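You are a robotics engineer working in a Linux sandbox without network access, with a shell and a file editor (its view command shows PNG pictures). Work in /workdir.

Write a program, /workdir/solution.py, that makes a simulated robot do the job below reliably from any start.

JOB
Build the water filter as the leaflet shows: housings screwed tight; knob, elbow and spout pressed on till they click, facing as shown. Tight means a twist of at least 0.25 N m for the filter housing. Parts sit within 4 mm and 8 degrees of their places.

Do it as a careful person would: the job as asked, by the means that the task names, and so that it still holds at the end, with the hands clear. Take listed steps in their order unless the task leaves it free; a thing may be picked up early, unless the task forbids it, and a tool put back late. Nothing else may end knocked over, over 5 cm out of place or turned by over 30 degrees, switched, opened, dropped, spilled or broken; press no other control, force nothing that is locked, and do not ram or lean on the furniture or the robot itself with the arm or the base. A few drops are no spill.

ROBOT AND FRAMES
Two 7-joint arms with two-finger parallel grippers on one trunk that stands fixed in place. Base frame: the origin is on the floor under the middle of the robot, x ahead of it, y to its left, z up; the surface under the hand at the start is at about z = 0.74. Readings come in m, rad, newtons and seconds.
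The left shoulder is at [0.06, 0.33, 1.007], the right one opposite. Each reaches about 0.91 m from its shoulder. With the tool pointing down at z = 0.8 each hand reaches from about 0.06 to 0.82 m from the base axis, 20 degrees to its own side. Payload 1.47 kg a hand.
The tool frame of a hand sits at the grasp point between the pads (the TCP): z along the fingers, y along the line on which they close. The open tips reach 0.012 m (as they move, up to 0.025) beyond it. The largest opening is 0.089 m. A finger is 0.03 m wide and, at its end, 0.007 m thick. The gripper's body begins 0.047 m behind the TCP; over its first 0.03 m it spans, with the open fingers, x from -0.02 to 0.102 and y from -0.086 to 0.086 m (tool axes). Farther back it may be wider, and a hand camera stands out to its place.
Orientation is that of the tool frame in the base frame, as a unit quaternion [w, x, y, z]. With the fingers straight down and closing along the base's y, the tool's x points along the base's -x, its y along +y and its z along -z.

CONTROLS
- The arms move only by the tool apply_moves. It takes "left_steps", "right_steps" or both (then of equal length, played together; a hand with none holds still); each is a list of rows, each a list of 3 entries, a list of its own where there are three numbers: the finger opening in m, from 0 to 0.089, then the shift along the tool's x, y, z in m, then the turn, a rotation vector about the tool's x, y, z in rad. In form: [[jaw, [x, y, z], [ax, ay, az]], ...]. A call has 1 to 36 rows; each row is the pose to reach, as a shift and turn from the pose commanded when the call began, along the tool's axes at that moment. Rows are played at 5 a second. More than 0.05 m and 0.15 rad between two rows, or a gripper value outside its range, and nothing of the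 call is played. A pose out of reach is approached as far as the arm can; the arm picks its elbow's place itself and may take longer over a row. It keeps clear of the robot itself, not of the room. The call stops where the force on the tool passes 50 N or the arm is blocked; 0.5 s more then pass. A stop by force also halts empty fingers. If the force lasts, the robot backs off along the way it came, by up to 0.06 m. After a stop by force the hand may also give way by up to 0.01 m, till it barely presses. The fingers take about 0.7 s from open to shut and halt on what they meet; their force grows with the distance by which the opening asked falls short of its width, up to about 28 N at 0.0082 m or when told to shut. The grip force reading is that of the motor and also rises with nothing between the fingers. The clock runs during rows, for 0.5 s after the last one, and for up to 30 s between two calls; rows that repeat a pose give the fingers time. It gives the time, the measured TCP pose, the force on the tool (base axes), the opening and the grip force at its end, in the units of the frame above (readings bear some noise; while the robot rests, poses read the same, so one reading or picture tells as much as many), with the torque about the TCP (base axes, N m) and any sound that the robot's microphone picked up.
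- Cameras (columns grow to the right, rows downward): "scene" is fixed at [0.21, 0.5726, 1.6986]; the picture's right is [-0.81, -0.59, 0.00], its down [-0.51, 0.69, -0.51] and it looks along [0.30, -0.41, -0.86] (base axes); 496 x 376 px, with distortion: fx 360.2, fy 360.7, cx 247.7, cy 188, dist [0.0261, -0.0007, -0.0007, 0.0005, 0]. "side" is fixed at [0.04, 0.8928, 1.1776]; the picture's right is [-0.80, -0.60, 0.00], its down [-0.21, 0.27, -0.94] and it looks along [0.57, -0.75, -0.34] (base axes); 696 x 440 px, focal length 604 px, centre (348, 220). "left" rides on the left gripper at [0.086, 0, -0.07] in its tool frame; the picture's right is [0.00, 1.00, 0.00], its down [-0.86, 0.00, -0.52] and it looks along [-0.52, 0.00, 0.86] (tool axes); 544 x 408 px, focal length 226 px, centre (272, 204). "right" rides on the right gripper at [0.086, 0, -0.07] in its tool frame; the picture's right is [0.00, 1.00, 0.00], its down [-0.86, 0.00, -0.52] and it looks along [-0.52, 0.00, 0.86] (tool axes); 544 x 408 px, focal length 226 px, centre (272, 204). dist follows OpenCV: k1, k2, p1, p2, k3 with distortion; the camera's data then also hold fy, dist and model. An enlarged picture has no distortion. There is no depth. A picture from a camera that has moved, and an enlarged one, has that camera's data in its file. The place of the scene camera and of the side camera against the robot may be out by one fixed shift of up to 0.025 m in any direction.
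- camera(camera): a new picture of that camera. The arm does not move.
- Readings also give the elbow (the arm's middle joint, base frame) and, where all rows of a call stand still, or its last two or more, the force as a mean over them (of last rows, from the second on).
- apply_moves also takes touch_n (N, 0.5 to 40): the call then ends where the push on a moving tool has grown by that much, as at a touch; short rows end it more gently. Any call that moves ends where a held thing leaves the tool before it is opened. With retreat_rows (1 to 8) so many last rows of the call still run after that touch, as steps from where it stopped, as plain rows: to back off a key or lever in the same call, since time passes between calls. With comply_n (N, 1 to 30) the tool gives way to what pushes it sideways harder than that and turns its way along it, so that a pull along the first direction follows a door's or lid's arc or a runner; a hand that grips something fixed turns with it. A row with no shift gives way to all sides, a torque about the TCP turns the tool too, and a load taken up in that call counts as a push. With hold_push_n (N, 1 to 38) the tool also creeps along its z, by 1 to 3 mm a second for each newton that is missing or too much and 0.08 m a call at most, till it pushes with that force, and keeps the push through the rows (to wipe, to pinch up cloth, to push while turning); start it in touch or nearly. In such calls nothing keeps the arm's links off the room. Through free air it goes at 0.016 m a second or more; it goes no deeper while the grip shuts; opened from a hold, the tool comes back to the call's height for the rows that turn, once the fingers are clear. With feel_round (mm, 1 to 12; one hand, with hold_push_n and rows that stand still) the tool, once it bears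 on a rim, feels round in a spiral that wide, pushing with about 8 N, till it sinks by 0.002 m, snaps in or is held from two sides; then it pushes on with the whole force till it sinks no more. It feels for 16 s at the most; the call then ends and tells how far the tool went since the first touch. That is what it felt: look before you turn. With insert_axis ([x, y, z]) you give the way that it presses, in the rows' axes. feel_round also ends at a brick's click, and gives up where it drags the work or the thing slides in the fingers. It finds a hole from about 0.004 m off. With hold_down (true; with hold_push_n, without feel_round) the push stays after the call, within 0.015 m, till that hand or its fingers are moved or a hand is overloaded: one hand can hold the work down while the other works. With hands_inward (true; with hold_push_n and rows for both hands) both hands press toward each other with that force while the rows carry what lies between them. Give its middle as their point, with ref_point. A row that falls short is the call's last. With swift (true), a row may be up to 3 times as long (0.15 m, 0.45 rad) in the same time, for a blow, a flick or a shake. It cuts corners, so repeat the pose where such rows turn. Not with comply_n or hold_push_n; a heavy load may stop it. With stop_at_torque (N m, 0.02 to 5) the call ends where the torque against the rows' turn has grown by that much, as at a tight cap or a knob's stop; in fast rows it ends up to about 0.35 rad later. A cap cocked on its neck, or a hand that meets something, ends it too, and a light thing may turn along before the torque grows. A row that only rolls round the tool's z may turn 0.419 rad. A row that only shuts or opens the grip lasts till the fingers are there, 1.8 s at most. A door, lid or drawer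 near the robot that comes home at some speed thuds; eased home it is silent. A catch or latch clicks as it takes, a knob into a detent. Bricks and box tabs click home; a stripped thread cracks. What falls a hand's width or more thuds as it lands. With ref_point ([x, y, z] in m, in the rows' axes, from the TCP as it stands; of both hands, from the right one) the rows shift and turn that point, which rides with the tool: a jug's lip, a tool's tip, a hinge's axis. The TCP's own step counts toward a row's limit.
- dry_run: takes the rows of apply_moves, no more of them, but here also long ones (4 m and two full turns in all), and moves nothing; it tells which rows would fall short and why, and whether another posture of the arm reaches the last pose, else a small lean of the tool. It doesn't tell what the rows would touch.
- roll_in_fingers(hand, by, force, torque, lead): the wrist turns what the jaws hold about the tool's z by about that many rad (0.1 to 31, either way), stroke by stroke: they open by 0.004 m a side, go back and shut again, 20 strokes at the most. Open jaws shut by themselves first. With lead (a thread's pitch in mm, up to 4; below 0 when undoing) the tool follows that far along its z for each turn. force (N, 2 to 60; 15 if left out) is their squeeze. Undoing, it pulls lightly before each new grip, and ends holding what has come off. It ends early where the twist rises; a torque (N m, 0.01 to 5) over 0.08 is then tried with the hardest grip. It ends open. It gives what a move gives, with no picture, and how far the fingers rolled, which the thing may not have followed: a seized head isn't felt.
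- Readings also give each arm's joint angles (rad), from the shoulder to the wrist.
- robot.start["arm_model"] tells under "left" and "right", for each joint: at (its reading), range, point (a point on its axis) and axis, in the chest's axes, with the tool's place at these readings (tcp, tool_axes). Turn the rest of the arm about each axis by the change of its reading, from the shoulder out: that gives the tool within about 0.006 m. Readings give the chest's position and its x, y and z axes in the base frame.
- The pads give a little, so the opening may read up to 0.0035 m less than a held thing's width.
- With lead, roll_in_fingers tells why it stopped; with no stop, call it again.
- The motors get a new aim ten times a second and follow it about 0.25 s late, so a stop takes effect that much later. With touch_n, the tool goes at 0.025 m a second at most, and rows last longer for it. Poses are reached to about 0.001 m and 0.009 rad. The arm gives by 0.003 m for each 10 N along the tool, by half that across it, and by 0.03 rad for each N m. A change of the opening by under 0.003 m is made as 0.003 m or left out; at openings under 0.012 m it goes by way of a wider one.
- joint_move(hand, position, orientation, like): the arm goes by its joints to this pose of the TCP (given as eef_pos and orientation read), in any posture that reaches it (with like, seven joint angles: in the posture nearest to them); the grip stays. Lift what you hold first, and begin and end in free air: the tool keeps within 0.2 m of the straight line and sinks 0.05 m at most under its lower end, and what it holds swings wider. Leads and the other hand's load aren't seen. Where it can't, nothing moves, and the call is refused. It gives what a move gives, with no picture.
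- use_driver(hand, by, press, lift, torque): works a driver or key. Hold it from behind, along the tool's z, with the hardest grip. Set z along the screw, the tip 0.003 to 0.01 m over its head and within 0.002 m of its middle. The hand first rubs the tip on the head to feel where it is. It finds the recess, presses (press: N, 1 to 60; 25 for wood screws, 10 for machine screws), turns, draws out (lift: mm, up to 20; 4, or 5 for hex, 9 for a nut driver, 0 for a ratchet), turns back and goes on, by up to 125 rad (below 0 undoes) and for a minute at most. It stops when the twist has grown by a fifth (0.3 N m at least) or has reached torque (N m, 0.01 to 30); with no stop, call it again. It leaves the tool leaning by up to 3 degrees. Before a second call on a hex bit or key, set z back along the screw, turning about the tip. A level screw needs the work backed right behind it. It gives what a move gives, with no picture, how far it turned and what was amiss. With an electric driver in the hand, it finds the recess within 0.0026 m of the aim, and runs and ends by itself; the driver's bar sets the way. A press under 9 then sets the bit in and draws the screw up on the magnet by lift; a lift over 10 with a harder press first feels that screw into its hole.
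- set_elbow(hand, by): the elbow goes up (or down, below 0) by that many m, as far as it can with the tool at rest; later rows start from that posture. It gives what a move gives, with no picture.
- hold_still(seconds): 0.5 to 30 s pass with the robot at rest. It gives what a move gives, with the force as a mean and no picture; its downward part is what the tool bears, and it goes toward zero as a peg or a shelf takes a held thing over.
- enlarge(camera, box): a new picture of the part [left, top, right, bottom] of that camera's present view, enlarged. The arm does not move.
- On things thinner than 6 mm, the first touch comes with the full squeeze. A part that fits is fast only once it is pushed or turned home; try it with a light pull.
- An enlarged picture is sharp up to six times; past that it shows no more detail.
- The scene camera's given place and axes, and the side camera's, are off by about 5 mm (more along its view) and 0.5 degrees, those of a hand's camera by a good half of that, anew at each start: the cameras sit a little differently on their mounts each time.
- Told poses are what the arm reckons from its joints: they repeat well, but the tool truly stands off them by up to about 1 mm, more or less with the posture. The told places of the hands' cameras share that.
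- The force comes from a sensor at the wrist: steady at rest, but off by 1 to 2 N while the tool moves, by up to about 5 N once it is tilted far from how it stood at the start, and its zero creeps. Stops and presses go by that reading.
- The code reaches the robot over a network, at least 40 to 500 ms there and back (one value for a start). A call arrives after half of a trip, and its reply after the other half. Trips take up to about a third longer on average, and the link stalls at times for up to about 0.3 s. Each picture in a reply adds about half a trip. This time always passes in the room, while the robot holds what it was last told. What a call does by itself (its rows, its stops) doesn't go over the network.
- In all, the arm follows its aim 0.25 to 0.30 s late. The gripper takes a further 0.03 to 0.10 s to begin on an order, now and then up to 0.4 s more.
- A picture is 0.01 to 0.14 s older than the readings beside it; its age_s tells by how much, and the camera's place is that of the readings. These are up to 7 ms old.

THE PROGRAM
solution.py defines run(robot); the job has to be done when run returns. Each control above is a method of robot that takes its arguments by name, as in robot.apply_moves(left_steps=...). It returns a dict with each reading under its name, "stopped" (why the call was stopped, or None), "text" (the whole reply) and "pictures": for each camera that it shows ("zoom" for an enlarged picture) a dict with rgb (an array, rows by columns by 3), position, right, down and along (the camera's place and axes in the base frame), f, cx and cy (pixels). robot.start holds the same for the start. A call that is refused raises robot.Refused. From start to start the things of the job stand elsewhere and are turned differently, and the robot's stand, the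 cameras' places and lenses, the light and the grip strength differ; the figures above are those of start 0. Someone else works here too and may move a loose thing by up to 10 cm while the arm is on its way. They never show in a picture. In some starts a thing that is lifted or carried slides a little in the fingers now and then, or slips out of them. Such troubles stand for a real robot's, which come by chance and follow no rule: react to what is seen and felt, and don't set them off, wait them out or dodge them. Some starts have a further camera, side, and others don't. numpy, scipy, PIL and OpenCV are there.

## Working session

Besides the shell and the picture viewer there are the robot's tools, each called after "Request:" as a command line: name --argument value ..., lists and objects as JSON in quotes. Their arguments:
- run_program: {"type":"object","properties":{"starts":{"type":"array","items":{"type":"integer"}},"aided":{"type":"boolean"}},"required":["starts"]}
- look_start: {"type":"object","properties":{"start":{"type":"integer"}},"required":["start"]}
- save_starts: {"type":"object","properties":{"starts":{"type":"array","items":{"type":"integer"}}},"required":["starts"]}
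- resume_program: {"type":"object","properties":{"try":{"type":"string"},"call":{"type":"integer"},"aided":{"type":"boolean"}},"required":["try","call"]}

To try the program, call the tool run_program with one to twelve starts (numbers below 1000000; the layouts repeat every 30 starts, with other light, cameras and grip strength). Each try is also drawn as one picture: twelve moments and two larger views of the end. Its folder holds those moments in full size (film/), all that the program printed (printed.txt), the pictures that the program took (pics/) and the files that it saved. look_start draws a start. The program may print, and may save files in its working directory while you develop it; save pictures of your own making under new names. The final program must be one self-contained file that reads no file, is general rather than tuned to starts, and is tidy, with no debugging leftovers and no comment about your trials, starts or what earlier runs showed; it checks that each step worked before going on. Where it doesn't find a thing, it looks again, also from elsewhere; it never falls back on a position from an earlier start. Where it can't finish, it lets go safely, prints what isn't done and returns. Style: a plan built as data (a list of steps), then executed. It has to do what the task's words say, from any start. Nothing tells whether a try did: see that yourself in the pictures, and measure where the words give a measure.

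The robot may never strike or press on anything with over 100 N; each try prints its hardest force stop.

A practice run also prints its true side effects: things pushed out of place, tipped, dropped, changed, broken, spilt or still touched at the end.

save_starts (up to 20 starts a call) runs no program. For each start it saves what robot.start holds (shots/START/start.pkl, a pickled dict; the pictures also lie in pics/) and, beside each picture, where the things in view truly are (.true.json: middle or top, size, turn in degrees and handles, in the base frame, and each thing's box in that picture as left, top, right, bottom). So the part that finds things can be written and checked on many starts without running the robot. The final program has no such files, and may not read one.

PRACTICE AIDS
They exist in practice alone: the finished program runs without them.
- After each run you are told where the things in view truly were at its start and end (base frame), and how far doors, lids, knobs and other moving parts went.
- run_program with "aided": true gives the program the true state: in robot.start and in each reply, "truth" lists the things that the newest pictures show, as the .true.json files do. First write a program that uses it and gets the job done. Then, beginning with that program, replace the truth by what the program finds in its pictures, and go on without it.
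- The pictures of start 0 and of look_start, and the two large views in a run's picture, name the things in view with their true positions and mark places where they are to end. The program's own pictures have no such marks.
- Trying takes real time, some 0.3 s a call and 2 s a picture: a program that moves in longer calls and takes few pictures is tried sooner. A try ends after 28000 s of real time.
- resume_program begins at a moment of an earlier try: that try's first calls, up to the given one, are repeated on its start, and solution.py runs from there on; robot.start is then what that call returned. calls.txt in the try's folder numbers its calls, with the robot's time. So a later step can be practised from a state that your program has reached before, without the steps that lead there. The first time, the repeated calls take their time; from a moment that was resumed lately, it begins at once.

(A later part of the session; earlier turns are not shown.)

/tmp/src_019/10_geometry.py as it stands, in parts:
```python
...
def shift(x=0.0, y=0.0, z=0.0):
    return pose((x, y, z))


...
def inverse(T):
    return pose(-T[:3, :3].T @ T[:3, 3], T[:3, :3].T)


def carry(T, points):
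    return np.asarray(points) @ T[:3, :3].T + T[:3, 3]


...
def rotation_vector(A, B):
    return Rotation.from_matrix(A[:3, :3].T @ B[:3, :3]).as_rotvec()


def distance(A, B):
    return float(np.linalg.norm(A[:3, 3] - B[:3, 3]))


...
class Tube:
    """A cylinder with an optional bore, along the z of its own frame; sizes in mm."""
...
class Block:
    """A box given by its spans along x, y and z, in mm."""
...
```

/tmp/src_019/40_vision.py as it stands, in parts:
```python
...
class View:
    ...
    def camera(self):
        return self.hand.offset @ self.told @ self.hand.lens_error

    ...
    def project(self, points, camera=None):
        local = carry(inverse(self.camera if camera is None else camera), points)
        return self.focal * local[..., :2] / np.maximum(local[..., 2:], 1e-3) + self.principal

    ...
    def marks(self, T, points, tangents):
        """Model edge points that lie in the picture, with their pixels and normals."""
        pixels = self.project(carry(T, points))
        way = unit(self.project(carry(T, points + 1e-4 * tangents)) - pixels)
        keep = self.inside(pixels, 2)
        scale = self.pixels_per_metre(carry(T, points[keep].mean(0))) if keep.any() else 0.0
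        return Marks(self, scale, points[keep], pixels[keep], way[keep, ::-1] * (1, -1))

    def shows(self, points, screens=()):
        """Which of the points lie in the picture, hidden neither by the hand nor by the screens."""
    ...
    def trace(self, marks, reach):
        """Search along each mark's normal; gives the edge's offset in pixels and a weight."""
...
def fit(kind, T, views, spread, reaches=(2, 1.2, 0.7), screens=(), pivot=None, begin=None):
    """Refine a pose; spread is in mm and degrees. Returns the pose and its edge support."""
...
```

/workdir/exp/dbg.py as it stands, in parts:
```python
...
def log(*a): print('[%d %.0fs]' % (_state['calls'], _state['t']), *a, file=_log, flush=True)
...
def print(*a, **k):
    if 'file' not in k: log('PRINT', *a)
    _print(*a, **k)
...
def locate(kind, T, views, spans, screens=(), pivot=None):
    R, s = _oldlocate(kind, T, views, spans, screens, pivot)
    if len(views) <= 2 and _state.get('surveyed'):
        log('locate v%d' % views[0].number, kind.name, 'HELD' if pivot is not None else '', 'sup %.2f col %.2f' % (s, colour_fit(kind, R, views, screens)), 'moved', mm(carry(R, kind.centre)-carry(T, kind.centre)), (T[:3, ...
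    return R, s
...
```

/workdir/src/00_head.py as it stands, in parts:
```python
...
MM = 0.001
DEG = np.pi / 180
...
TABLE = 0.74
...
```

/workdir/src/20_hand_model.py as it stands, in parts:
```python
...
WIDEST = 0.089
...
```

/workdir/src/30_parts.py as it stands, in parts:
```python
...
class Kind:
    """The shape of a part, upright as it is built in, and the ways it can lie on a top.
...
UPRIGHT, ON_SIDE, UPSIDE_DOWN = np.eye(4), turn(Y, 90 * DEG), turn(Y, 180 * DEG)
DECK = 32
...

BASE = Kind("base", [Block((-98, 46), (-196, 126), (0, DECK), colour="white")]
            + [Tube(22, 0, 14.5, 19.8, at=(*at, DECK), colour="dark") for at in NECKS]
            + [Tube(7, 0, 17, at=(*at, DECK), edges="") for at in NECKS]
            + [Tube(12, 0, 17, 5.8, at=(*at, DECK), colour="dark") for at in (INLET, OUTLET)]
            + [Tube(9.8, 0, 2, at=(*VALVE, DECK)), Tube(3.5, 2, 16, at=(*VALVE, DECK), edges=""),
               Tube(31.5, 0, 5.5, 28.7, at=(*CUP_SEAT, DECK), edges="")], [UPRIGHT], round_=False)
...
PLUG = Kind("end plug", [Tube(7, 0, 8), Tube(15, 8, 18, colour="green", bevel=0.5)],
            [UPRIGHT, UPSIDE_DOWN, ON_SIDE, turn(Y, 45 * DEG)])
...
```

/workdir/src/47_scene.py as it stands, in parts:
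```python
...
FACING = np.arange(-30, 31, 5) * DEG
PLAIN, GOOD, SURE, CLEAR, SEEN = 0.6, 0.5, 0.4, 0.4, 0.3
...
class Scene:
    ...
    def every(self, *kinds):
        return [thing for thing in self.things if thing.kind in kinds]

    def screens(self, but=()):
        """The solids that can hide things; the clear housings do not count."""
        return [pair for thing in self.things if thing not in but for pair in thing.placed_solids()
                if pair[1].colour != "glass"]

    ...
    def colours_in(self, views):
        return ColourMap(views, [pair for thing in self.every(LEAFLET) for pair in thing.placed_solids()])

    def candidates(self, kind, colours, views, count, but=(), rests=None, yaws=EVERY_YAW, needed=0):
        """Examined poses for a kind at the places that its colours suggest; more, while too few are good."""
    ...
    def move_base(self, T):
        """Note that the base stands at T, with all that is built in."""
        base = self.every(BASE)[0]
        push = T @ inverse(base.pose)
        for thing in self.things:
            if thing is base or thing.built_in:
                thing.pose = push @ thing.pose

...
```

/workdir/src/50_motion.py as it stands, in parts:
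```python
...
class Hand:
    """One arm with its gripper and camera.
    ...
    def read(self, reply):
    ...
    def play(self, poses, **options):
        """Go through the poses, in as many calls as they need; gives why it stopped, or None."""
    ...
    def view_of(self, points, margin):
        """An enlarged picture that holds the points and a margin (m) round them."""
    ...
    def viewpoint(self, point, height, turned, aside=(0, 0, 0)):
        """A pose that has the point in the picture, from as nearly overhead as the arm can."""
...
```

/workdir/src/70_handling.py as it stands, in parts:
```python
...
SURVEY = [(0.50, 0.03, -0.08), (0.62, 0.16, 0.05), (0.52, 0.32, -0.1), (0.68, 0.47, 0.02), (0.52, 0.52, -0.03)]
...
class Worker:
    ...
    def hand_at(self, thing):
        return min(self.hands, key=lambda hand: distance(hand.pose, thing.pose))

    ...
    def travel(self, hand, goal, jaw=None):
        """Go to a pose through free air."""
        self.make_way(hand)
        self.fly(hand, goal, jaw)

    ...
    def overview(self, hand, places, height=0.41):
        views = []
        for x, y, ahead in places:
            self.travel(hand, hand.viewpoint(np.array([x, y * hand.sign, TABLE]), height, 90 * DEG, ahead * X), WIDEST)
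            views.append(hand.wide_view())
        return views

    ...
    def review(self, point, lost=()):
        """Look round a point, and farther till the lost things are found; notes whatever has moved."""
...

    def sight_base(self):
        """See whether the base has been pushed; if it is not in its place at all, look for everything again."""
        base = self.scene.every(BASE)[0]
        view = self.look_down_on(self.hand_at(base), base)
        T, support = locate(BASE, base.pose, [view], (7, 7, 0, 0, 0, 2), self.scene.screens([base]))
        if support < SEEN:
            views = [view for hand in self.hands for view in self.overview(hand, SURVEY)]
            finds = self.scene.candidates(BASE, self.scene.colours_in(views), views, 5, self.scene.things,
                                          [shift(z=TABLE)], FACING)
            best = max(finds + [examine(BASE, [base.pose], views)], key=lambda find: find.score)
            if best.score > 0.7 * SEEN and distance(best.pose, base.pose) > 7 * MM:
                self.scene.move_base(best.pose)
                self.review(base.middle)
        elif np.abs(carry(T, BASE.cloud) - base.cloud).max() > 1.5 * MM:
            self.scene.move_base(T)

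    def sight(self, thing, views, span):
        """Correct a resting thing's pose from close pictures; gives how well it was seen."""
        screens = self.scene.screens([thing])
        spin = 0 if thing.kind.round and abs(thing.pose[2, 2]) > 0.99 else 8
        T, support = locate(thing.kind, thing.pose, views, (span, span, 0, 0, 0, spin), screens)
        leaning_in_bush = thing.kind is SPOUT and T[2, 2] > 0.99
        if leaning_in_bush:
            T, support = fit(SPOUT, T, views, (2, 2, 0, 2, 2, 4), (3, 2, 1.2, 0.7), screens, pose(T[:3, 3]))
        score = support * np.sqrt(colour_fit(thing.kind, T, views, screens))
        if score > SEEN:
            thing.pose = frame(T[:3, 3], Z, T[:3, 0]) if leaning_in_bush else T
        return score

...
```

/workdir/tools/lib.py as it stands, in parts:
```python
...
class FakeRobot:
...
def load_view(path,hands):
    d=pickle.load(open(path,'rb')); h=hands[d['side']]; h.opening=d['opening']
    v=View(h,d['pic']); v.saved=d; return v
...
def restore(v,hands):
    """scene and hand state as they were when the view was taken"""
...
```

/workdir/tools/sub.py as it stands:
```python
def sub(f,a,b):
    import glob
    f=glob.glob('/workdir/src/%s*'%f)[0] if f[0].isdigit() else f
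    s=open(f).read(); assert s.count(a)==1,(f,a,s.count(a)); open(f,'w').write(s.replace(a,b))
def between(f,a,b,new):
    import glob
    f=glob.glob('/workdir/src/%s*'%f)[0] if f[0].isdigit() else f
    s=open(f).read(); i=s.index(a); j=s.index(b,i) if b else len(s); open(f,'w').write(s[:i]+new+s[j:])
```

```bash
cd /workdir; cat tools/show.py; grep -h "locate v.* base " runs/020_start12/log.txt | cut -c1-120 | head -20; grep -h "locate v.* base " runs/020_start10/log.txt | cut -c1-120 | head -16; python3 tools/show.py 020 12:86 12:93 12:30 10:86; grep -c . /tmp/drops1.txt; grep NONE /tmp/drops1.txt
```

```text
# show.py run start:view ...   overlays of held thing / scene
exec(open('/workdir/tools/lib.py').read())
ims=[]; run=sys.argv[1]
for a in sys.argv[2:]:
    n,k=map(int,a.split(':')); hands={s:Hand(FakeRobot(n),s) for s in ('left','right')}
    v=load_view(f'/workdir/runs/{run}_start{n}/v{k:03d}.pkl',hands); S=restore(v,hands); d=v.saved
    th=[(KINDS[d['held']],v.tool@d['hold'])] if d['held'] else [(t.kind,t.pose) for t in S.things if t.kind not in (LEAFLET,BASE) and v.may_show(t.kind,t.pose)]
    W=int(os.environ.get('W',480)); im=cv2.resize(draw(v,th,1),(W,W*3//4)); cv2.putText(im,a,(5,20),0,.7,(0,255,255),2); ims.append(im)
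montage(ims,min(len(ims),int(os.environ.get('C',3))),'/tmp/m.png')
[60 141s] locate v23 base  sup 0.72 col 0.73 moved [-0.   0.1  0. ] [ 0.   0.  -0.1] 
[83 185s] locate v27 base  sup 0.65 col 0.69 moved [-0.1 -0.6  0. ] [ 0.   0.  -0.1] 
[108 229s] locate v31 base  sup 0.71 col 0.71 moved [0.  0.1 0. ] [ 0.   0.  -0.1] 
[131 274s] locate v35 base  sup 0.64 col 0.71 moved [ 0.1 -0.3  0. ] [0.  0.  0.1] 
[155 316s] locate v39 base  sup 0.75 col 0.72 moved [-0.1  0.1  0. ] [ 0.   0.  -0.2] 
[178 358s] locate v43 base  sup 0.79 col 0.72 moved [0.2 0.3 0. ] [ 0.   0.  -0.2] 
[280 535s] locate v60 base  sup 0.75 col 0.70 moved [ 0.1 -0.   0. ] [ 0.   0.  -0.2] 
[331 734s] locate v65 base  sup 0.73 col 0.67 moved [ 0.3 -0.1  0. ] [ 0.   0.  -0.1] 
[385 936s] locate v70 base  sup 0.64 col 0.66 moved [-0.3  0.6  0. ] [ 0.   0.  -0.1] 
[439 1145s] locate v75 base  sup 0.51 col 0.59 moved [-0.6  0.2  0. ] [ 0.  0. -0.] 
[472 1195s] locate v78 base  sup 0.46 col 0.58 moved [-4.4 -1.2  0. ] [ 0.   0.  -1.7] 
[548 1364s] locate v86 base  sup 0.33 col 0.57 moved [-1.3 -1.8  0. ] [0.  0.  1.1] 
[581 1435s] locate v93 base  sup 0.35 col 0.50 moved [2.  1.1 0. ] [ 0.   0.  -0.9] 
[612 1490s] locate v100 base  sup 0.37 col 0.57 moved [-0.7 -1.6 -0. ] [0.  0.  0.3] 
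[640 1540s] locate v107 base  sup 0.38 col 0.58 moved [-0.9  1.7 -0. ] [ 0.   0.  -0.9] 
[696 1677s] locate v115 base  sup 0.32 col 0.53 moved [-0.8 -1.2  0. ] [ 0.   0.  -0.6] 
[750 1814s] locate v123 base  sup 0.37 col 0.53 moved [0.2 0.3 0. ] [0.  0.  0.1] 
[808 1959s] locate v131 base  sup 0.40 col 0.54 moved [2.5 0.8 0. ] [0.  0.  1.1] 
[52 110s] locate v19 base  sup 0.63 col 0.74 moved [-0.3  0.6  0. ] [ 0.   0.  -0.2] 
[77 158s] locate v23 base  sup 0.64 col 0.69 moved [ 0.  -0.9  0. ] [0. 0. 0.] 
[102 203s] locate v27 base  sup 0.65 col 0.70 moved [-0.2 -0.5  0. ] [0. 0. 0.] 
[130 260s] locate v31 base  sup 0.70 col 0.73 moved [-0.4  0.1  0. ] [ 0.   0.  -0.1] 
[150 292s] locate v35 base  sup 0.68 col 0.74 moved [-0.5  0.5  0. ] [ 0.   0.  -0.1] 
[173 330s] locate v39 base  sup 0.72 col 0.74 moved [-0.6  0.2  0. ] [ 0.   0.  -0.1] 
[259 472s] locate v52 base  sup 0.67 col 0.70 moved [0.3 0.4 0. ] [ 0.   0.  -0.6] 
[308 651s] locate v57 base  sup 0.71 col 0.71 moved [-0.5  0.5  0. ] [0.  0.  0.4] 
[357 828s] locate v62 base  sup 0.64 col 0.67 moved [ 0.1 -0.6  0. ] [0.  0.  0.2] 
[400 1000s] locate v67 base  sup 0.49 col 0.56 moved [-0.2 -1.5  0. ] [ 0.   0.  -0.1] 
[434 1051s] locate v70 base  sup 0.43 col 0.62 moved [-4.5 -1.4  0. ] [ 0.  0. -2.] 
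[510 1216s] locate v78 base  sup 0.41 col 0.52 moved [-0.8 -1.6  0. ] [ 0.   0.  -0.6] 
[555 1319s] locate v86 base  sup 0.40 col 0.54 moved [-2.8  0.5  0. ] [ 0.   0.  -0.9] 
[608 1451s] locate v94 base  sup 0.38 col 0.58 moved [ 4.1 -0.2 -0. ] [0.  0.  1.6] 
[639 1510s] locate v101 base  sup 0.40 col 0.58 moved [-1.7 -0.1  0. ] [ 0.   0.  -0.7] 
[690 1634s] locate v110 base  sup 0.38 col 0.57 moved [-0.6  0.3  0. ] [ 0.   0.  -0.2] 
150
NONE 15 7 end plug rest 1 [0.585, 0.165, 0.781] 69s [('base', 0), ('sealin', 16)] []
NONE 16 7 end plug rest 1 [0.692, 0.467, 0.749] 15s [('drip c', 59), ('drip g', 193)] []
NONE 17 2 sealing ring rest 0 [0.601, -0.035, 0.774] 9s [('base', 0), ('spout ', 45)] []
NONE 18 2 sealing ring rest 0 [0.601, 0.088, 0.774] 9s [('base', -1), ('sealin', 0)] []
NONE 12 13 inlet elbow rest 1 [0.578, -0.156, 0.78] 35s [('base', 0), ('filter', 8)] []
NONE 16 6 end plug rest 1 [0.417, 0.097, 0.749] 65s [('base', 60), ('sealin', 132)] []
NONE 11 2 sealing ring rest 0 [0.708, 0.047, 0.754] 3s [('ring r', 0), ('base', 44)] []
NONE 13 1 sealing ring rest 0 [0.593, 0.121, 0.774] 8s [('base', -1), ('sealin', 41)] []
NONE 13 2 sealing ring rest 0 [0.601, 0.205, 0.774] 5s [('base', -1), ('sealin', 0)] []
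NONE 11 16 spout rest 0 [0.745, -0.18, 0.76] 0s [('spout ', 0), ('ring r', 32)] []
NONE 12 7 end plug rest 1 [0.717, -0.02, 0.761] 67s [('ring r', 0), ('leafle', 39)] []
NONE 14 16 spout rest 1 [0.646, -0.098, 0.76] 0s [('spout ', 3), ('base', 59)] []
NONE 15 8 end plug rest 1 [0.353, 0.285, 0.749] 21s [('base', 174), ('sealin', 246)] []
NONE 15 0 sealing ring rest 0 [0.733, 0.321, 0.754] 4s [('ring r', 0), ('base', 20)] []
NONE 13 6 end plug rest 1 [0.502, 0.094, 0.781] 92s [('base', 0), ('sealin', 53)] []
NONE 19 6 end plug rest 1 [0.684, 0.2, 0.749] 39s [('base', 46), ('drip c', 69)] []
NONE 12 16 spout rest 0 [0.708, -0.362, 0.76] 1s [('spout ', 0), ('leafle', 21)] []
NONE 14 7 end plug rest 2 [0.61, 0.148, 0.787] 58s [('base', 0), ('sealin', 5)] []
```

View /tmp/m.png

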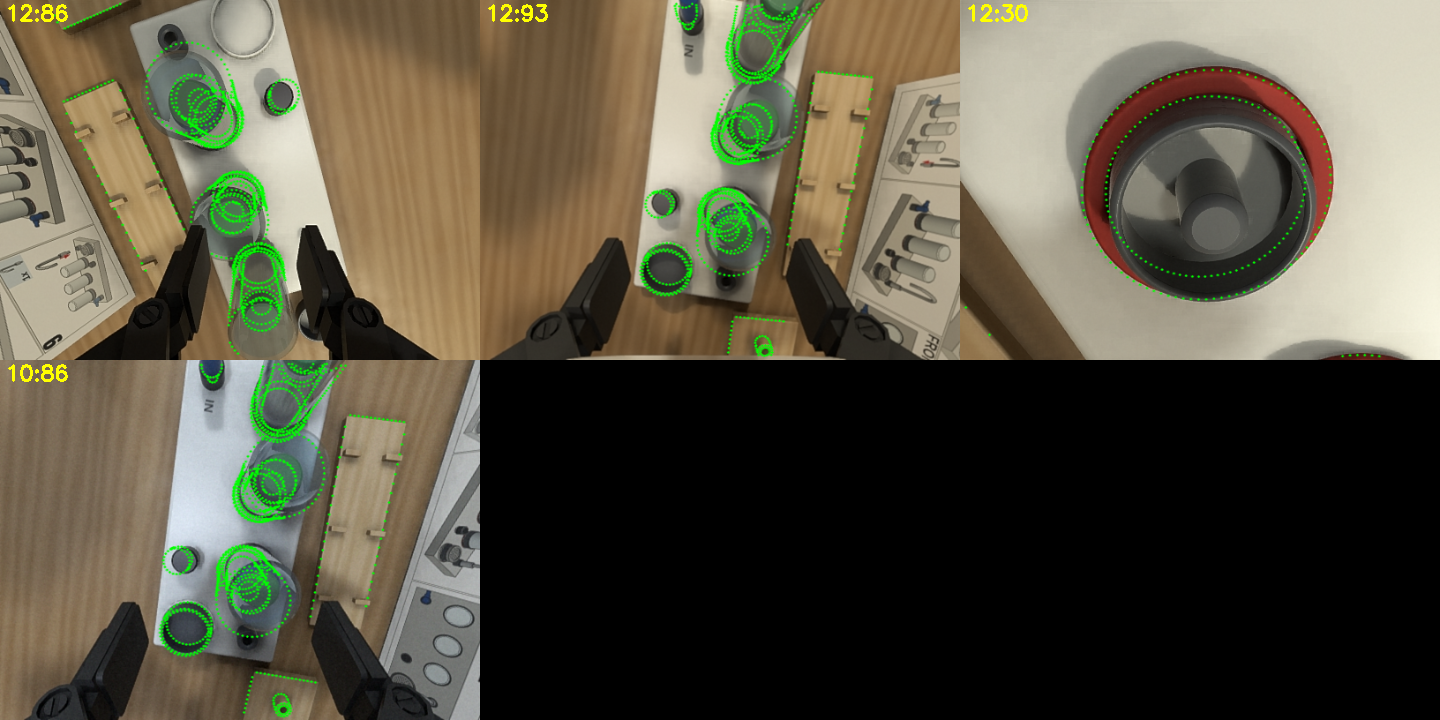

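```bash
cd /workdir; cat > /tmp/t3.py <<'E'
exec(open('/workdir/tools/lib.py').read())
import re
rows=[]
for n in (10,11,12,13,14,15,16,17,18,19,30,34):
    hands={s:Hand(FakeRobot(n),s) for s in ('left','right')}
    ks=[int(k) for k in re.findall(r'locate v(\d+) base',open(f'runs/020_start{n}/log.txt').read())]
    B=None
    for k in ks[:6]:
        v=load_view(f'runs/020_start{n}/v{k:03d}.pkl',hands); S=restore(v,hands); b=S.every(BASE)[0]
        T=locate(BASE,b.pose,[v],(3,3,0,0,0,1),S.screens([b]))[0]
        out=[]
        for (p0,t,nrm) in (((-98,-196),Y,-X),((46,-196),Y,X),((-98,-196),X,-Y),((-98,126),X,Y)):
            L=322 if t is Y else 144
            pts=(np.array([*p0,DECK])+np.arange(10,L-10,4)[:,None]*t)*MM
            keep=v.shows(carry(T,pts),S.screens([b])); pts=pts[keep]
            if len(pts)<8: out.append(np.nan); continue
            m=v.marks(T,pts,np.tile(t,(len(pts),1)))
            off,w=v.trace(m,4*MM*m.scale)
            sl=((v.project(carry(T,m.points+MM*nrm))-m.pixels)*m.normals).sum(1)
            out.append(np.median(off/sl))
        rows.append(out+list(carry(inverse(T),v.camera[:3,3])))
rows=np.array(rows); print(rows[::5].round(2)); print(np.nanmedian(rows,0),np.nanstd(rows,0))
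E
python3 /tmp/t3.py
```

```text
[[ 0.3   2.07   nan  0.69 -0.03 -0.04  0.24]
 [ 0.11  2.45  1.1    nan -0.03 -0.04  0.24]
 [ 0.01  2.22   nan   nan -0.02 -0.03  0.24]
 [ 0.48  2.38   nan   nan -0.03 -0.03  0.25]
 [ 0.36  2.27   nan   nan -0.03 -0.04  0.24]
 [ 0.48  2.19   nan   nan -0.02 -0.04  0.24]
 [-0.18  1.64   nan  0.54 -0.03 -0.04  0.24]
 [-0.26  1.76   nan -0.53 -0.03 -0.04  0.24]
 [ 0.34  2.26   nan   nan -0.02 -0.04  0.24]
 [ 0.21  2.3   0.52   nan -0.03 -0.03  0.24]
 [-0.02  1.99   nan   nan -0.03 -0.03  0.24]
 [ 0.41  2.37   nan   nan -0.02 -0.04  0.24]
 [ 0.45  2.22   nan  1.42 -0.03 -0.03  0.23]
 [ 0.54  2.44  1.41  1.19 -0.03 -0.04  0.23]
 [ 0.33  2.71   nan   nan -0.03 -0.04  0.24]]
[ 0.3571  2.2727  1.2405  1.3448 -0.0252 -0.0352  0.2399] [0.2688 0.2523 0.67   0.6822 0.0019 0.0016 0.0039]
```

```bash
cd /workdir; cat > /tmp/e.py <<'E'
exec(open('/workdir/tools/sub.py').read())
sub('30','''BASE = Kind("base", [Block((-98, 46), (-196, 126), (0, DECK), colour="white")]''','''PLINTH = ((-98.3, 48.3), (-197.2, 127.3), (0, DECK))
OUTLINE = Kind("outline of the base", [Block(*PLINTH, edges="top")], round_=False)
BASE = Kind("base", [Block(*PLINTH, colour="white")]''')
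between('70','    def sight_base(','    def sight(','''    def sight_base(self):
        """See by its outline whether the base has been pushed; if it has gone far, look for everything again."""
        base = self.scene.every(BASE)[0]
        hand = self.hand_at(base)
        self.travel(hand, hand.viewpoint(base.middle, 0.3, 200 * DEG), WIDEST)
        hand.play([hand.aim])
        T, support = locate(OUTLINE, base.pose, [hand.view_of(base.cloud, 0.02)], (8, 8, 0, 0, 0, 2.5),
                            self.scene.screens([base]))
        if support < GOOD:
            views = [view for hand in self.hands for view in self.overview(hand, SURVEY)]
            finds = self.scene.candidates(BASE, self.scene.colours_in(views), views, 5, self.scene.things,
                                          [shift(z=TABLE)], FACING)
            best = max((locate(OUTLINE, find.pose, views, (8, 8, 0, 0, 0, 2.5)) for find in finds), key=lambda one: one[1])
            if best[1] > SURE and distance(best[0], base.pose) > 7 * MM:
                self.scene.move_base(best[0])
                self.review(base.middle)
        elif np.abs(carry(T, BASE.cloud) - base.cloud).max() > 1.5 * MM:
            self.scene.move_base(T)

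''')
E
python3 /tmp/e.py; cat > /tmp/t3.py <<'E'
exec(open('/workdir/tools/lib.py').read())
import re
for n in (10,12,15,16,18,19,34):
    hands={s:Hand(FakeRobot(n),s) for s in ('left','right')}
    ks=[int(k) for k in re.findall(r'locate v(\d+) base',open(f'runs/020_start{n}/log.txt').read())]
    B=None; out=[]
    for k in ks[::2]:
        v=load_view(f'runs/020_start{n}/v{k:03d}.pkl',hands); S=restore(v,hands); b=S.every(BASE)[0]
        if B is None: B=b.pose
        T,s=locate(OUTLINE,B,[v],(8,8,0,0,0,2.5),S.screens([b]))
        d=(carry(T,BASE.centre)-carry(B,BASE.centre))*1000
        out.append('%.2f(%.1f %.1f %.1f)'%(s,d[0],d[1],rotation_vector(B,T)[2]/DEG))
    print(n,*out)
E
python3 /tmp/t3.py
```

```text
10 1.00(-0.4 0.1 -0.2) 1.00(-0.1 0.9 0.1) 1.00(-0.4 -0.1 -0.2) 0.87(-0.8 0.4 -0.1) 0.98(-0.1 0.3 -0.1) 0.97(-0.2 0.1 -0.3) 0.97(-0.3 -0.1 -0.3) 0.98(-0.4 -0.0 -0.3) 0.97(-0.5 0.2 -0.3)
12 1.00(-0.1 0.7 -0.1) 1.00(-0.0 0.5 -0.0) 1.00(-0.1 0.2 -0.1) 0.97(-0.3 0.2 -0.1) 0.99(-0.6 0.6 -0.1) 1.00(-0.7 0.4 -0.1) 0.97(-0.8 -0.4 -0.0) 0.97(-0.9 -0.6 -0.0) 0.97(-0.6 -0.3 -0.0)
15 0.72(0.1 -1.0 -0.1) 0.80(0.1 0.0 -0.1) 0.90(0.0 -0.0 -0.1) 0.57(-0.3 2.1 -0.2) 0.63(-1.2 1.9 0.4) 0.64(-1.3 1.8 0.2) 0.61(-1.3 2.0 0.3) 0.64(-1.5 1.5 0.3) 0.55(-2.4 1.6 0.1)
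16 1.00(-0.1 -0.0 -0.1) 1.00(-0.1 0.0 -0.1) 1.00(-0.0 -0.1 -0.1) 1.00(-0.1 -0.3 -0.1) 1.00(-0.2 0.1 -0.1) 1.00(-0.1 0.0 -0.1) 0.96(-0.7 0.2 0.1) 0.92(0.0 -0.4 0.2) 1.00(-0.8 0.1 0.0) 0.92(-0.3 0.3 0.2) 0.93(-0.2 -0.0 0.2) 0.90(-0.2 -0.3 0.2)
18 1.00(-0.0 1.2 0.2) 0.90(-0.8 1.4 0.3) 0.90(-0.1 1.1 0.3) 0.67(0.3 -1.1 -0.2) 0.59(0.2 0.5 -0.3) 1.00(0.3 -0.2 -0.2) 0.98(0.0 -0.2 -0.2) 0.98(0.2 -0.3 -0.2) 0.98(0.2 -0.1 -0.1)
19 1.00(-0.0 -0.4 0.1) 0.98(-0.0 1.0 0.1) 1.00(0.1 -0.0 0.1) 0.97(0.2 -0.1 0.1) 0.97(0.1 0.6 -0.0) 1.00(0.1 0.7 -0.2) 0.98(-0.1 0.4 -0.2)
34 1.00(-0.4 1.0 -0.1) 1.00(-0.2 0.9 0.1) 1.00(-0.2 -0.0 -0.1) 0.94(-0.3 0.4 -0.2) 0.77(-0.2 0.1 0.0) 1.00(-0.5 0.6 0.0) 0.98(-0.4 0.7 0.0) 0.98(-0.9 0.8 -0.3) 0.96(-0.5 0.8 0.0) 0.96(-0.9 0.9 -0.1) 0.96(-1.2 0.5 -0.1)
```

```bash
cd /workdir; grep -E "TAKE|PRINT|locate v.*(plug|cartr)|held v|claim|LOWERED|doubtful" runs/020_start30/log.txt | tr -s ' ' | awk '/plug into the blue/{f=1} f' | head -14 | cut -c1-260; grep -n "slipped" runs/020_start30/log.txt; echo; grep -E "TAKE|PRINT|locate v.*(plug|cartr)|held v|claim|LOWERED|doubtful" runs/020_start16/log.txt | tr -s ' ' | grep -B4 -A12 "did not come between" | cut -c1-230
```

```text
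[289 540s] PRINT plug into the blue cartr: the end plug slipped out of the fingers
[295 548s] doubtful v58 [('end plug', [0.741, 0.347, 0.88])]
[295 548s] claim end plug 0.79 [0.747 0.321 0.741] z1.0 | end plug 0.73 [0.746 0.322 0.749] z1.0 LEFT []
[295 548s] TAKE [0.747 0.321 0.741] end plug l c1.2 g0.0 w30 p0 [yaw165 lean3>yaw45 lean0] to [0.591 0. 0.838]
[298 555s] locate v59 end plug sup 0.80 col 0.79 moved [ 0.2 -0.3 0. ] [0. 0. 0.] TRUTH-est [-1.3 -0.2 7.9] tilt 180 yaw 35.0
[307 571s] locate v60 end plug HELD sup 0.90 col 0.72 moved [ 0.3 0.3 11.3] [ 0.9 -0.9 -0. ] TRUTH-est [-0.4 -0.2 7.3] tilt 177 yaw -85.0
[307 571s] held v60 end plug True moved [-1.9 -0. -0. ] [ 0.1 -2.3 0. ] TRUTH-est [-1.4 -1.2 8.6] tilt 177 yaw -85.0
[307 571s] locate v60 blue cartridge sup 0.81 col 0.82 moved [-0.4 -0.3 0. ] [0. 0. 0.] TRUTH-est [-0.2 0. 0. ] tilt 0 yaw 113.0
[310 578s] LOWERED end plug True [-0.1 -1. 0.1]
[313 582s] locate v61 end plug sup 0.93 col 0.83 moved [-0.9 -2.4 0. ] [0. 0. 0.] TRUTH-est [-0.6 -0.8 8. ] tilt 180 yaw -85.0
[316 586s] TAKE [ 0.526 -0.185 0.789] filter housing l c2.6 g0.0 w52 p0 [yaw45 lean0>yaw60 lean0] to [0.59 0.17 0.787]
[328 609s] held v64 filter housing True moved [-0.9 0.4 0. ] [-0.2 0.1 -0. ] TRUTH-est [ 0.4 -0.3 1. ] tilt 0 yaw -75.0
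[333 626s] LOWERED filter housing True [ 0.2 1.2 -2.1]
[343 724s] TAKE [ 0.352 -0.035 0.767] filter housing l c5.4 g0.0 w52 p-30 [yaw84 lean61>yaw-149 lean29] to [0.385 0. 0.74 ]
313:[289 540s] PRINT plug into the blue cartr: the end plug slipped out of the fingers

[241 480s] LOWERED end plug True [ 0. 0.4 -0.2]
[244 484s] locate v50 end plug sup 0.78 col 0.83 moved [1.6 0.1 0. ] [0. 0. 0.] TRUTH-est [-1.4 0.3 -0. ] tilt 0 yaw 69.0
[244 484s] TAKE [0.861 0.217 0.749] end plug l c4.5 g0.0 w30 p30 [yaw150 lean29>yaw-179 lean29] to [ 0.59 -0.001 0.838]
[247 489s] locate v51 end plug sup 0.55 col 0.83 moved [0.9 0.3 0. ] [0. 0. 0.] TRUTH-est [-0.6 0.2 0. ] tilt 0 yaw 4.0
[253 501s] PRINT plug into the blue cartr: the end plug did not come between the fingers
[260 508s] doubtful v54 [('end plug', [0.862, 0.218, 0.749])]
[260 508s] claim end plug 0.88 [0.899 0.288 0.749] z1.0 | end plug 0.72 [0.9 0.289 0.746] z1.0 LEFT []
[260 508s] TAKE [0.899 0.288 0.749] end plug l c6.9 g0.0 w30 p40 [yaw180 lean39>yaw-179 lean39] to [ 0.59 -0.001 0.838]
[263 516s] locate v55 end plug sup 0.62 col 0.83 moved [0.9 0.5 0. ] [0. 0. 0.] TRUTH-est [-0.7 0.1 0. ] tilt 0 yaw 7.0
[272 533s] locate v56 end plug HELD sup 0.97 col 0.31 moved [-2. -0. -4.4] [-0.1 6.1 0. ] TRUTH-est [ 1.1 0. 14.7] tilt 0 yaw 8.0
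[272 533s] held v56 end plug True moved [-11.2 0.1 9.9] [-0. -6.2 -0. ] TRUTH-est [ 1.1 0.2 15.1] tilt 0 yaw 8.0
[272 533s] locate v56 blue cartridge sup 0.00 col 0.00 moved [ 0. -2.2 0. ] [0. 0. 0.] TRUTH-est [-0.2 3.3 0. ] tilt 0 yaw 89.0
[272 533s] PRINT plug into the blue cartr: the blue cartridge is not in its place
[285 562s] doubtful v59 []
[285 562s] claim blue cart 0.86 [ 0.591 -0. 0.809] z1.0 | blue cart 0.85 [ 0.591 -0. 0.809] z1.0 | blue cart 0.84 [ 0.591 -0. 0.809] z1.0 | blue cart 0.84 [ 0.591 -0. 0.809] z1.0 | blue cart 0.73 [ 0.591 -0. 0.809] z1.0 | blue car
[295 584s] doubtful v64 []
[295 584s] claim end plug 0.37 [ 0.997 -0.425 0.757] z0.6 | end plug 0.34 [ 0.993 -0.427 0.751] z0.7 | end plug 0.27 [ 0.942 -0.503 0.747] z0.8 LEFT ['end plug']
```

```bash
cd /workdir; python3 tools/show.py 020 16:55 16:56 30:59 30:60 30:61 30:57
```

```text
(no output)
```

View /tmp/m.png

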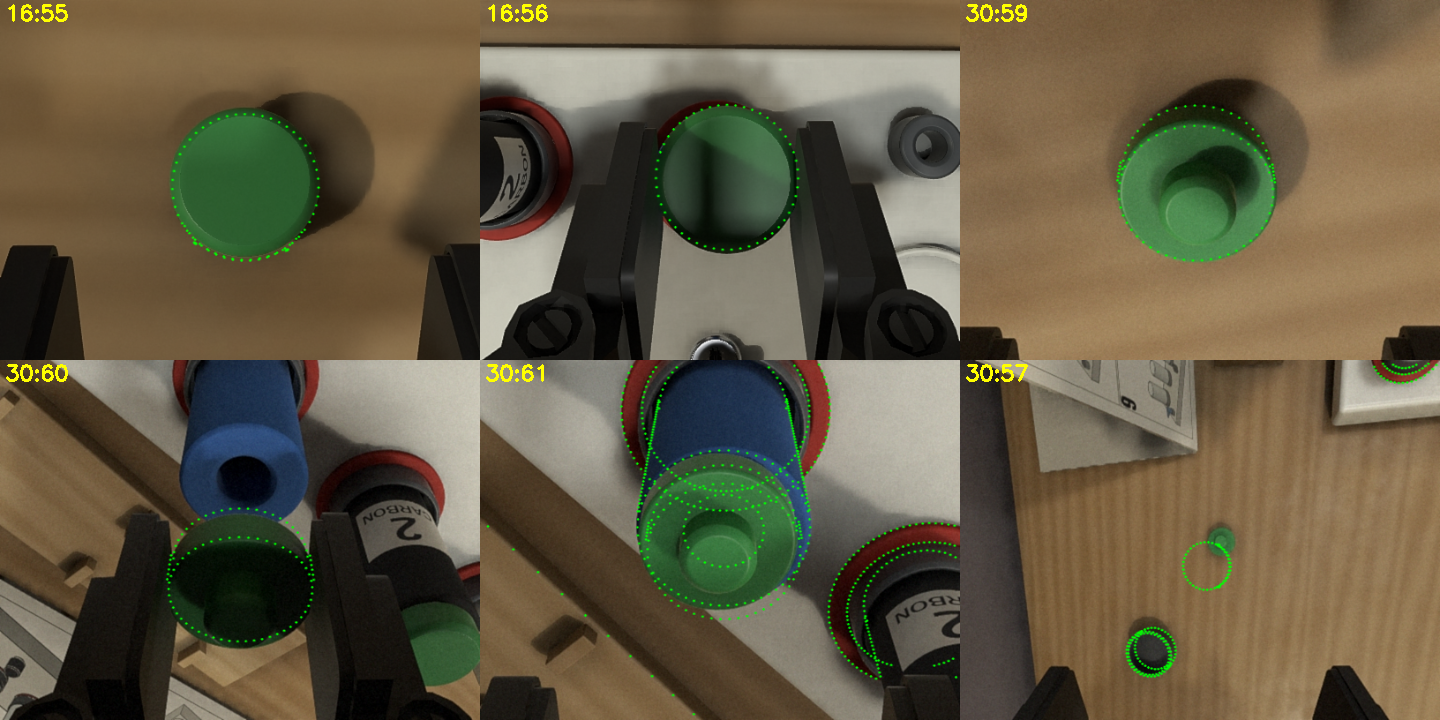

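```bash
cd /workdir; cat > /tmp/t4.py <<'E'
exec(open('/workdir/tools/lib.py').read())
import re
def mk(lo,hi,r,stub):
    return Kind("end plug", [Tube(7, stub, 8, bevel=0.1, edges="foot sides"), Tube(r, lo, hi, colour="green", bevel=0.0)],[UPRIGHT])
vars={'old':PLUG,'a':mk(9.1,16.9,14.9,0.8),'b':mk(8.7,17.3,14.8,0.6),'c':mk(9.1,16.9,15.1,0.8)}
res={k:[] for k in vars}
for n in (10,11,12,13,14,15,16,17,18,19,30,34):
    hands={s:Hand(FakeRobot(n),s) for s in ('left','right')}
    L=open(f'runs/020_start{n}/log.txt').read()
    for k in re.findall(r'TAKE[^\n]*end plug[^\n]*\n(?:[^\n]*  \. [^\n]*\n)*[^\n]*locate v(\d+) end plug',L):
        v=load_view(f'runs/020_start{n}/v{int(k):03d}.pkl',hands); S=restore(v,hands)
        ts=[t for t in v.saved['truth'] if t['name']=='end plug']
        t=min(ts,key=lambda t:np.linalg.norm(v.project(np.array(t['centre']))-v.size/2)); c=np.array(t['centre'])
        for name,K in vars.items():
            up=locate(K,shift(c[0],c[1],TABLE),[v],(6,6,0,0,0,0)); dn=locate(K,shift(c[0],c[1],TABLE+.018)@UPSIDE_DOWN,[v],(6,6,0,0,0,0))
            fz=fit(K,up[0],[v],(3,3,5,0,0,0))
            res[name].append((t['tilt'],up[1],dn[1],np.linalg.norm((up[0][:2,3]-c[:2]))*1000,(fz[0][2,3]-TABLE)*1000,fz[1]))
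for name,r in res.items():
    r=np.array(r); u=r[r[:,0]<10]; print(name,len(u),'upright: mean',u.mean(0)[1:].round(2),'min up',u[:,1].min().round(2),'max(dn-up)',(u[:,2]-u[:,1]).max().round(2),'z sd',u[:,4].std().round(1),' flipped:',r[r[:,0]>10][:,1:].round(2))
E
python3 /tmp/t4.py
```

```text
old 43 upright: mean [0.7  0.35 1.06 2.2  0.79] min up 0.53 max(dn-up) -0.18 z sd 1.4  flipped: [[ 0.55  0.79  3.56 -7.48  0.96]]
a 43 upright: mean [ 0.93  0.45  1.03 -0.84  0.94] min up 0.72 max(dn-up) -0.25 z sd 0.7  flipped: [[ 0.51  0.86  0.49 -3.8   0.55]]
b 43 upright: mean [ 0.87  0.46  1.17 -0.1   0.87] min up 0.63 max(dn-up) -0.23 z sd 0.7  flipped: [[ 0.54  0.85  0.82 -3.87  0.52]]
c 43 upright: mean [ 0.72  0.48  0.95 -2.99  0.94] min up 0.58 max(dn-up) -0.04 z sd 0.6  flipped: [[ 0.5   0.83  0.69 -5.73  0.53]]
```

```bash
cd /workdir; for n in 13 15; do echo == $n; grep -E "TAKE|PRINT|locate v.*(elbow)|held v|claim|LOWERED|heard|SIGHT|BASE|stopped|force" runs/020_start$n/log.txt | tr -s ' ' | awk '/TAKE.*elbow/{f=1} f' | head -32 | cut -c1-190; done
```

```text
== 13
[462 1206s] TAKE [ 0.577 -0.105 0.748] inlet elbow r c1.4 g0.5 w19 p-90 [yaw-171 lean0>yaw180 lean0] to [ 0.421 -0.01 0.749]
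[465 1212s] locate v75 inlet elbow sup 0.87 col 0.83 moved [ 0.4 -0.4 0. ] [-0. 0. -0.1] TRUTH-est [0.2 2. 0.1] tilt 90 yaw -82.0
[465 1212s] SIGHT inlet elbow 0.7900435254847574 [ 0.6 -0.1122 0.7495] yaw 97.9
[474 1229s] locate v76 inlet elbow HELD sup 0.68 col 0.48 moved [ 0.7 0. 11.1] [ 0. -2.4 -0. ] TRUTH-est [-1.3 1.7 0. ] tilt 90 yaw -90.0
[474 1229s] held v76 inlet elbow True moved [-0.2 -0.1 0.2] [-0. 1. 0.9] TRUTH-est [-0.4 1.7 1.3] tilt 90 yaw -90.0
[477 1235s] . r [ 0.4129 -0.0103 0.7679] w18.9 F [-0.1 -0.7 0.2] J3 0.7 J7 1.0 stopped in row 6 (right hand): TOUCH; the commanded pose now lies on the row's line, as fa
[477 1235s] LOWERED inlet elbow True [-0.3 -0.3 -0.2]
[480 1244s] TAKE [0.4 0. 0.748] inlet elbow l c5.3 g0.2 w40 p-50 [yaw180 lean39>yaw-86 lean49] to [0.516 0.235 0.775]
[483 1250s] locate v77 inlet elbow sup 0.82 col 0.77 moved [-1.3 -0.7 0. ] [ 0. -0. 0.9] TRUTH-est [0.3 1.7 0.1] tilt 90 yaw -89.0
[483 1250s] SIGHT inlet elbow 0.7158429890999154 [ 0.4199 -0.0105 0.7495] yaw 90.9
[493 1268s] locate v78 inlet elbow HELD sup 0.67 col 0.82 moved [-0. -0.6 9.2] [-2. 0.1 0. ] TRUTH-est [ 0.8 1.4 -0.2] tilt 28 yaw 8.0
[493 1268s] locate v78 inlet elbow HELD sup 0.73 col 0.82 moved [-0.3 7.3 1.3] [ 1.4 -0.1 0.6] TRUTH-est [0.4 3.2 0.1] tilt 28 yaw 8.0
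[493 1268s] locate v78 inlet elbow HELD sup 0.68 col 0.82 moved [-0.4 5.1 7. ] [-0.6 0.1 -0.1] TRUTH-est [ 0.8 1.9 -0.1] tilt 28 yaw 8.0
[493 1268s] held v78 inlet elbow True moved [-1.3 0. 2.4] [-0. 1.4 0.1] TRUTH-est [0.3 3.3 0.1] tilt 28 yaw 8.0
[496 1272s] PRINT elbow pressed into the i: the left hand cannot reach its place
[501 1289s] . l [0.3861 0.004 0.771 ] w39.2 F [ 0.4 -0.5 0.5] J3 1.7 J7 3.1 stopped in row 18 (left hand): TOUCH; the commanded pose now lies on the row's line, as fa
[511 1307s] claim inlet elb 0.81 [0.398 0.004 0.748] z0.0 | inlet elb 0.80 [0.398 0.004 0.748] z0.0 | inlet elb 0.78 [0.398 0.004 0.746] z0.0 | inlet elb 0.68 [0.398 0.004 0.748] z-0.0 | inl
[514 1317s] BASE moved [-1.5 -2.6 0. ] [0. 0. 1.27]
[514 1317s] TAKE [0.398 0.004 0.748] inlet elbow l c5.3 g0.2 w40 p-50 [yaw-178 lean39>yaw20 lean49] to [0.513 0.23 0.775]
[517 1323s] locate v83 inlet elbow sup 0.87 col 0.77 moved [-0.3 0.5 0. ] [ 0. -0. 0.] TRUTH-est [1.4 1.1 0.1] tilt 90 yaw -89.0
[517 1323s] SIGHT inlet elbow 0.7696887041658349 [ 0.4189 -0.0047 0.7495] yaw 91.5
[528 1344s] locate v84 inlet elbow HELD sup 0.75 col 0.83 moved [0.2 0.1 9.4] [ 0.3 -0.7 -0. ] TRUTH-est [ 1. 1.4 -0.4] tilt 1 yaw 120.0
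[528 1344s] locate v84 inlet elbow HELD sup 0.76 col 0.82 moved [-7.7 -2.8 -0.4] [-0.4 1.1 -0. ] TRUTH-est [-0.5 0.8 -0.6] tilt 1 yaw 120.0
[528 1344s] locate v84 inlet elbow HELD sup 0.76 col 0.83 moved [-5.9 -2.2 6.5] [ 0.2 -0.5 0. ] TRUTH-est [ 0.4 1.2 -0.5] tilt 1 yaw 120.0
[528 1344s] held v84 inlet elbow True moved [ 0.9 -0. -0. ] [-0.1 -0.1 -0.4] TRUTH-est [ 1.7 1.7 -0.4] tilt 1 yaw 120.0
[533 1353s] . l [0.4964 0.2133 0.8247] w39.2 F [ 0. -0.7 0.8] J3 0.5 J7 -0.6 stopped in row 6 (left hand): TOUCH; the commanded pose now lies on the row's line, as far
[534 1355s] . l [0.4962 0.2133 0.8244] w39.2 F [ 0.1 -0.7 0.6] J3 0.5 J7 -0.6 stopped in row 6 (left hand): TOUCH; the commanded pose now lies on the row's line, as far
[535 1368s] . l [0.5015 0.2166 0.8085] w39.2 F [-0.2 -0.3 2. ] J3 0.5 J7 -0.6 stopped in row 2 (left hand): it sank and bears again, or is held from two sides; the comm the left tool went si
[535 1368s] LOWERED inlet elbow True [ 5.1 3.1 -0.8]
[539 1378s] TAKE [0.518 0.221 0.796] inlet elbow l c2.3 g0.5 w40 p10 [yaw20 lean9>yaw170 lean9] to [0.513 0.23 0.775]
[542 1382s] locate v85 inlet elbow sup 0.90 col 0.73 moved [4.6 3.4 0. ] [0. 0. 3.] TRUTH-est [ 0.7 1.2 -0.3] tilt 0 yaw 122.0
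[542 1382s] SIGHT inlet elbow 0.7707043579308418 [0.5168 0.2335 0.7753] yaw -147.3
== 15
[569 1267s] TAKE [ 0.637 -0.125 0.748] inlet elbow r c4.9 g0.5 w19 p90 [yaw-179 lean0>yaw-49 lean0] to [ 0.421 -0.023 0.749]
[572 1290s] locate v95 inlet elbow sup 0.90 col 0.83 moved [ 1.9 -0.3 0. ] [-0. 0. 4.4] TRUTH-est [-1. 0.2 0.1] tilt 90 yaw 95.0
[572 1290s] SIGHT inlet elbow 0.8250934932223867 [ 0.6173 -0.1167 0.7495] yaw -85.4
[581 1304s] locate v96 inlet elbow HELD sup 0.88 col 0.82 moved [ 0.1 -0.1 10.6] [-0.4 -0.3 -0. ] TRUTH-est [ 0.6 -1. 0. ] tilt 90 yaw -140.0
[581 1304s] held v96 inlet elbow True moved [-0.5 0. -0.1] [-0.2 0.1 0. ] TRUTH-est [ 0.3 -0.7 0.5] tilt 90 yaw -140.0
[586 1313s] . r [ 0.4148 -0.0154 0.7685] w18.4 F [-0.7 1.7 -0.7] J3 0.7 J7 -1.2 stopped in row 5 (right hand): TOUCH; the commanded pose now lies on the row's line, as fa
[586 1313s] LOWERED inlet elbow True [-0. -0. 0.4]
[589 1320s] TAKE [0.415 0. 0.748] inlet elbow l c5.5 g0.2 w40 p-40 [yaw130 lean49>yaw-82 lean39] to [0.56 0.282 0.775]
[592 1326s] locate v97 inlet elbow sup 0.84 col 0.83 moved [ 1.4 -0.9 0. ] [0. 0. 0.1] TRUTH-est [-0.4 -0.1 0.1] tilt 90 yaw -140.0
[592 1326s] SIGHT inlet elbow 0.7629993851187927 [ 0.4222 -0.0235 0.7495] yaw 40.1
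[602 1346s] locate v98 inlet elbow HELD sup 0.77 col 0.69 moved [ 0.1 -0.4 11.6] [-1.4 -0.2 0. ] TRUTH-est [-0.2 -1.2 2. ] tilt 0 yaw 17.0
[602 1346s] locate v98 inlet elbow HELD sup 0.74 col 0.70 moved [-1.1 8. 1.6] [-4.4 -0.6 -0. ] TRUTH-est [-0.4 0.4 1.9] tilt 0 yaw 17.0
[602 1346s] locate v98 inlet elbow HELD sup 0.71 col 0.71 moved [-1. 7.3 8.8] [-2.5 -0.3 0. ] TRUTH-est [-0.1 -1.9 1.9] tilt 0 yaw 17.0
[602 1346s] held v98 inlet elbow True moved [-1.3 0. -1. ] [-1. -1.1 -1.1] TRUTH-est [-0.2 -1.2 2. ] tilt 0 yaw 17.0
[606 1353s] . l [0.5478 0.2987 0.8253] w39.1 F [ 0.2 -0.2 -1. ] J3 -0.4 J7 0.8 stopped in row 8 (left hand): TOUCH; the commanded pose now lies on the row's line, as far
[607 1355s] . l [0.5477 0.2989 0.8252] w39.1 F [ 0.1 -0.3 -1. ] J3 -0.4 J7 0.8 stopped in row 6 (left hand): TOUCH; the commanded pose now lies on the row's line, as far
[608 1370s] . l [0.5539 0.2974 0.8144] w39.1 F [ 1.9 -0.5 -0.3] J3 -0.4 J7 0.8 stopped in row 2 (left hand): it sank and bears again, or is held from two sides; the comm the left tool went s
[608 1370s] LOWERED inlet elbow True [ 6.5 -1.1 2.8]
[610 1373s] TAKE [0.55 0.279 0.796] inlet elbow l c0.8 g0.0 w40 p10 [yaw116 lean9>yaw131 lean9] to [0.56 0.282 0.775]
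[613 1391s] locate v99 inlet elbow sup 0.20 col 0.76 moved [ 5.6 -1.9 0. ] [0. 0. 8.2] TRUTH-est [ 2.7 2.7 -0.3] tilt 0 yaw 26.0
[613 1391s] SIGHT inlet elbow 0.1732017078335579 [0.5596 0.2821 0.7753] yaw 106.9
[613 1391s] PRINT elbow pressed into the i: the inlet elbow is not where it was
[619 1397s] claim inlet elb 0.61 [0.558 0.28 0.795] z1.0 | inlet elb 0.55 [0.558 0.28 0.796] z1.0 | inlet elb 0.55 [0.558 0.28 0.796] z1.0 | inlet elb 0.52 [0.558 0.28 0.795] z1.0 | inlet el
[622 1405s] BASE moved [-3. 1.2 0. ] [0. 0. 0.89]
[622 1405s] TAKE [0.558 0.28 0.795] inlet elbow l c15.9 g0.0 w19 p30 [yaw-154 lean29>yaw92 lean29] to [0.555 0.282 0.775]
[625 1413s] locate v104 inlet elbow sup 0.85 col 0.83 moved [0.6 0.7 0. ] [0. 0. 0.4] TRUTH-est [-0.8 -0.4 1. ] tilt 0 yaw 26.0
[625 1413s] SIGHT inlet elbow 0.7745349534306853 [0.5681 0.2848 0.774 ] yaw 116.3
[633 1427s] locate v105 inlet elbow HELD sup 0.66 col 0.81 moved [-0. 0.5 12.4] [ 1.6 0.1 -0. ] TRUTH-est [-0.5 1.1 -1.1] tilt 1 yaw -88.0
[633 1427s] held v105 inlet elbow True moved [-1.2 -0.1 0.1] [0.1 0.4 0.8] TRUTH-est [-0.6 0.6 1.9] tilt 1 yaw -88.0
[638 1435s] . l [0.555 0.2938 0.829 ] w18.7 F [ 0.3 -0.8 -0.3] J3 0.0 J7 -2.1 stopped in row 8 (left hand): TOUCH; the commanded pose now lies on the row's line, as far
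[639 1437s] . l [0.5551 0.2939 0.829 ] w18.7 F [ 0.4 -0.4 -0.6] J3 0.0 J7 -2.1 stopped in row 5 (left hand): TOUCH; the commanded pose now lies on the row's line, as far
[640 1443s] . l [0.5483 0.2934 0.8172] w18.7 F [-0.2 -0.1 -1.2] J3 0.0 J7 -2.1 stopped in row 2 (left hand): it sank and bears again, or is held from two sides; the comm the left tool went s
```

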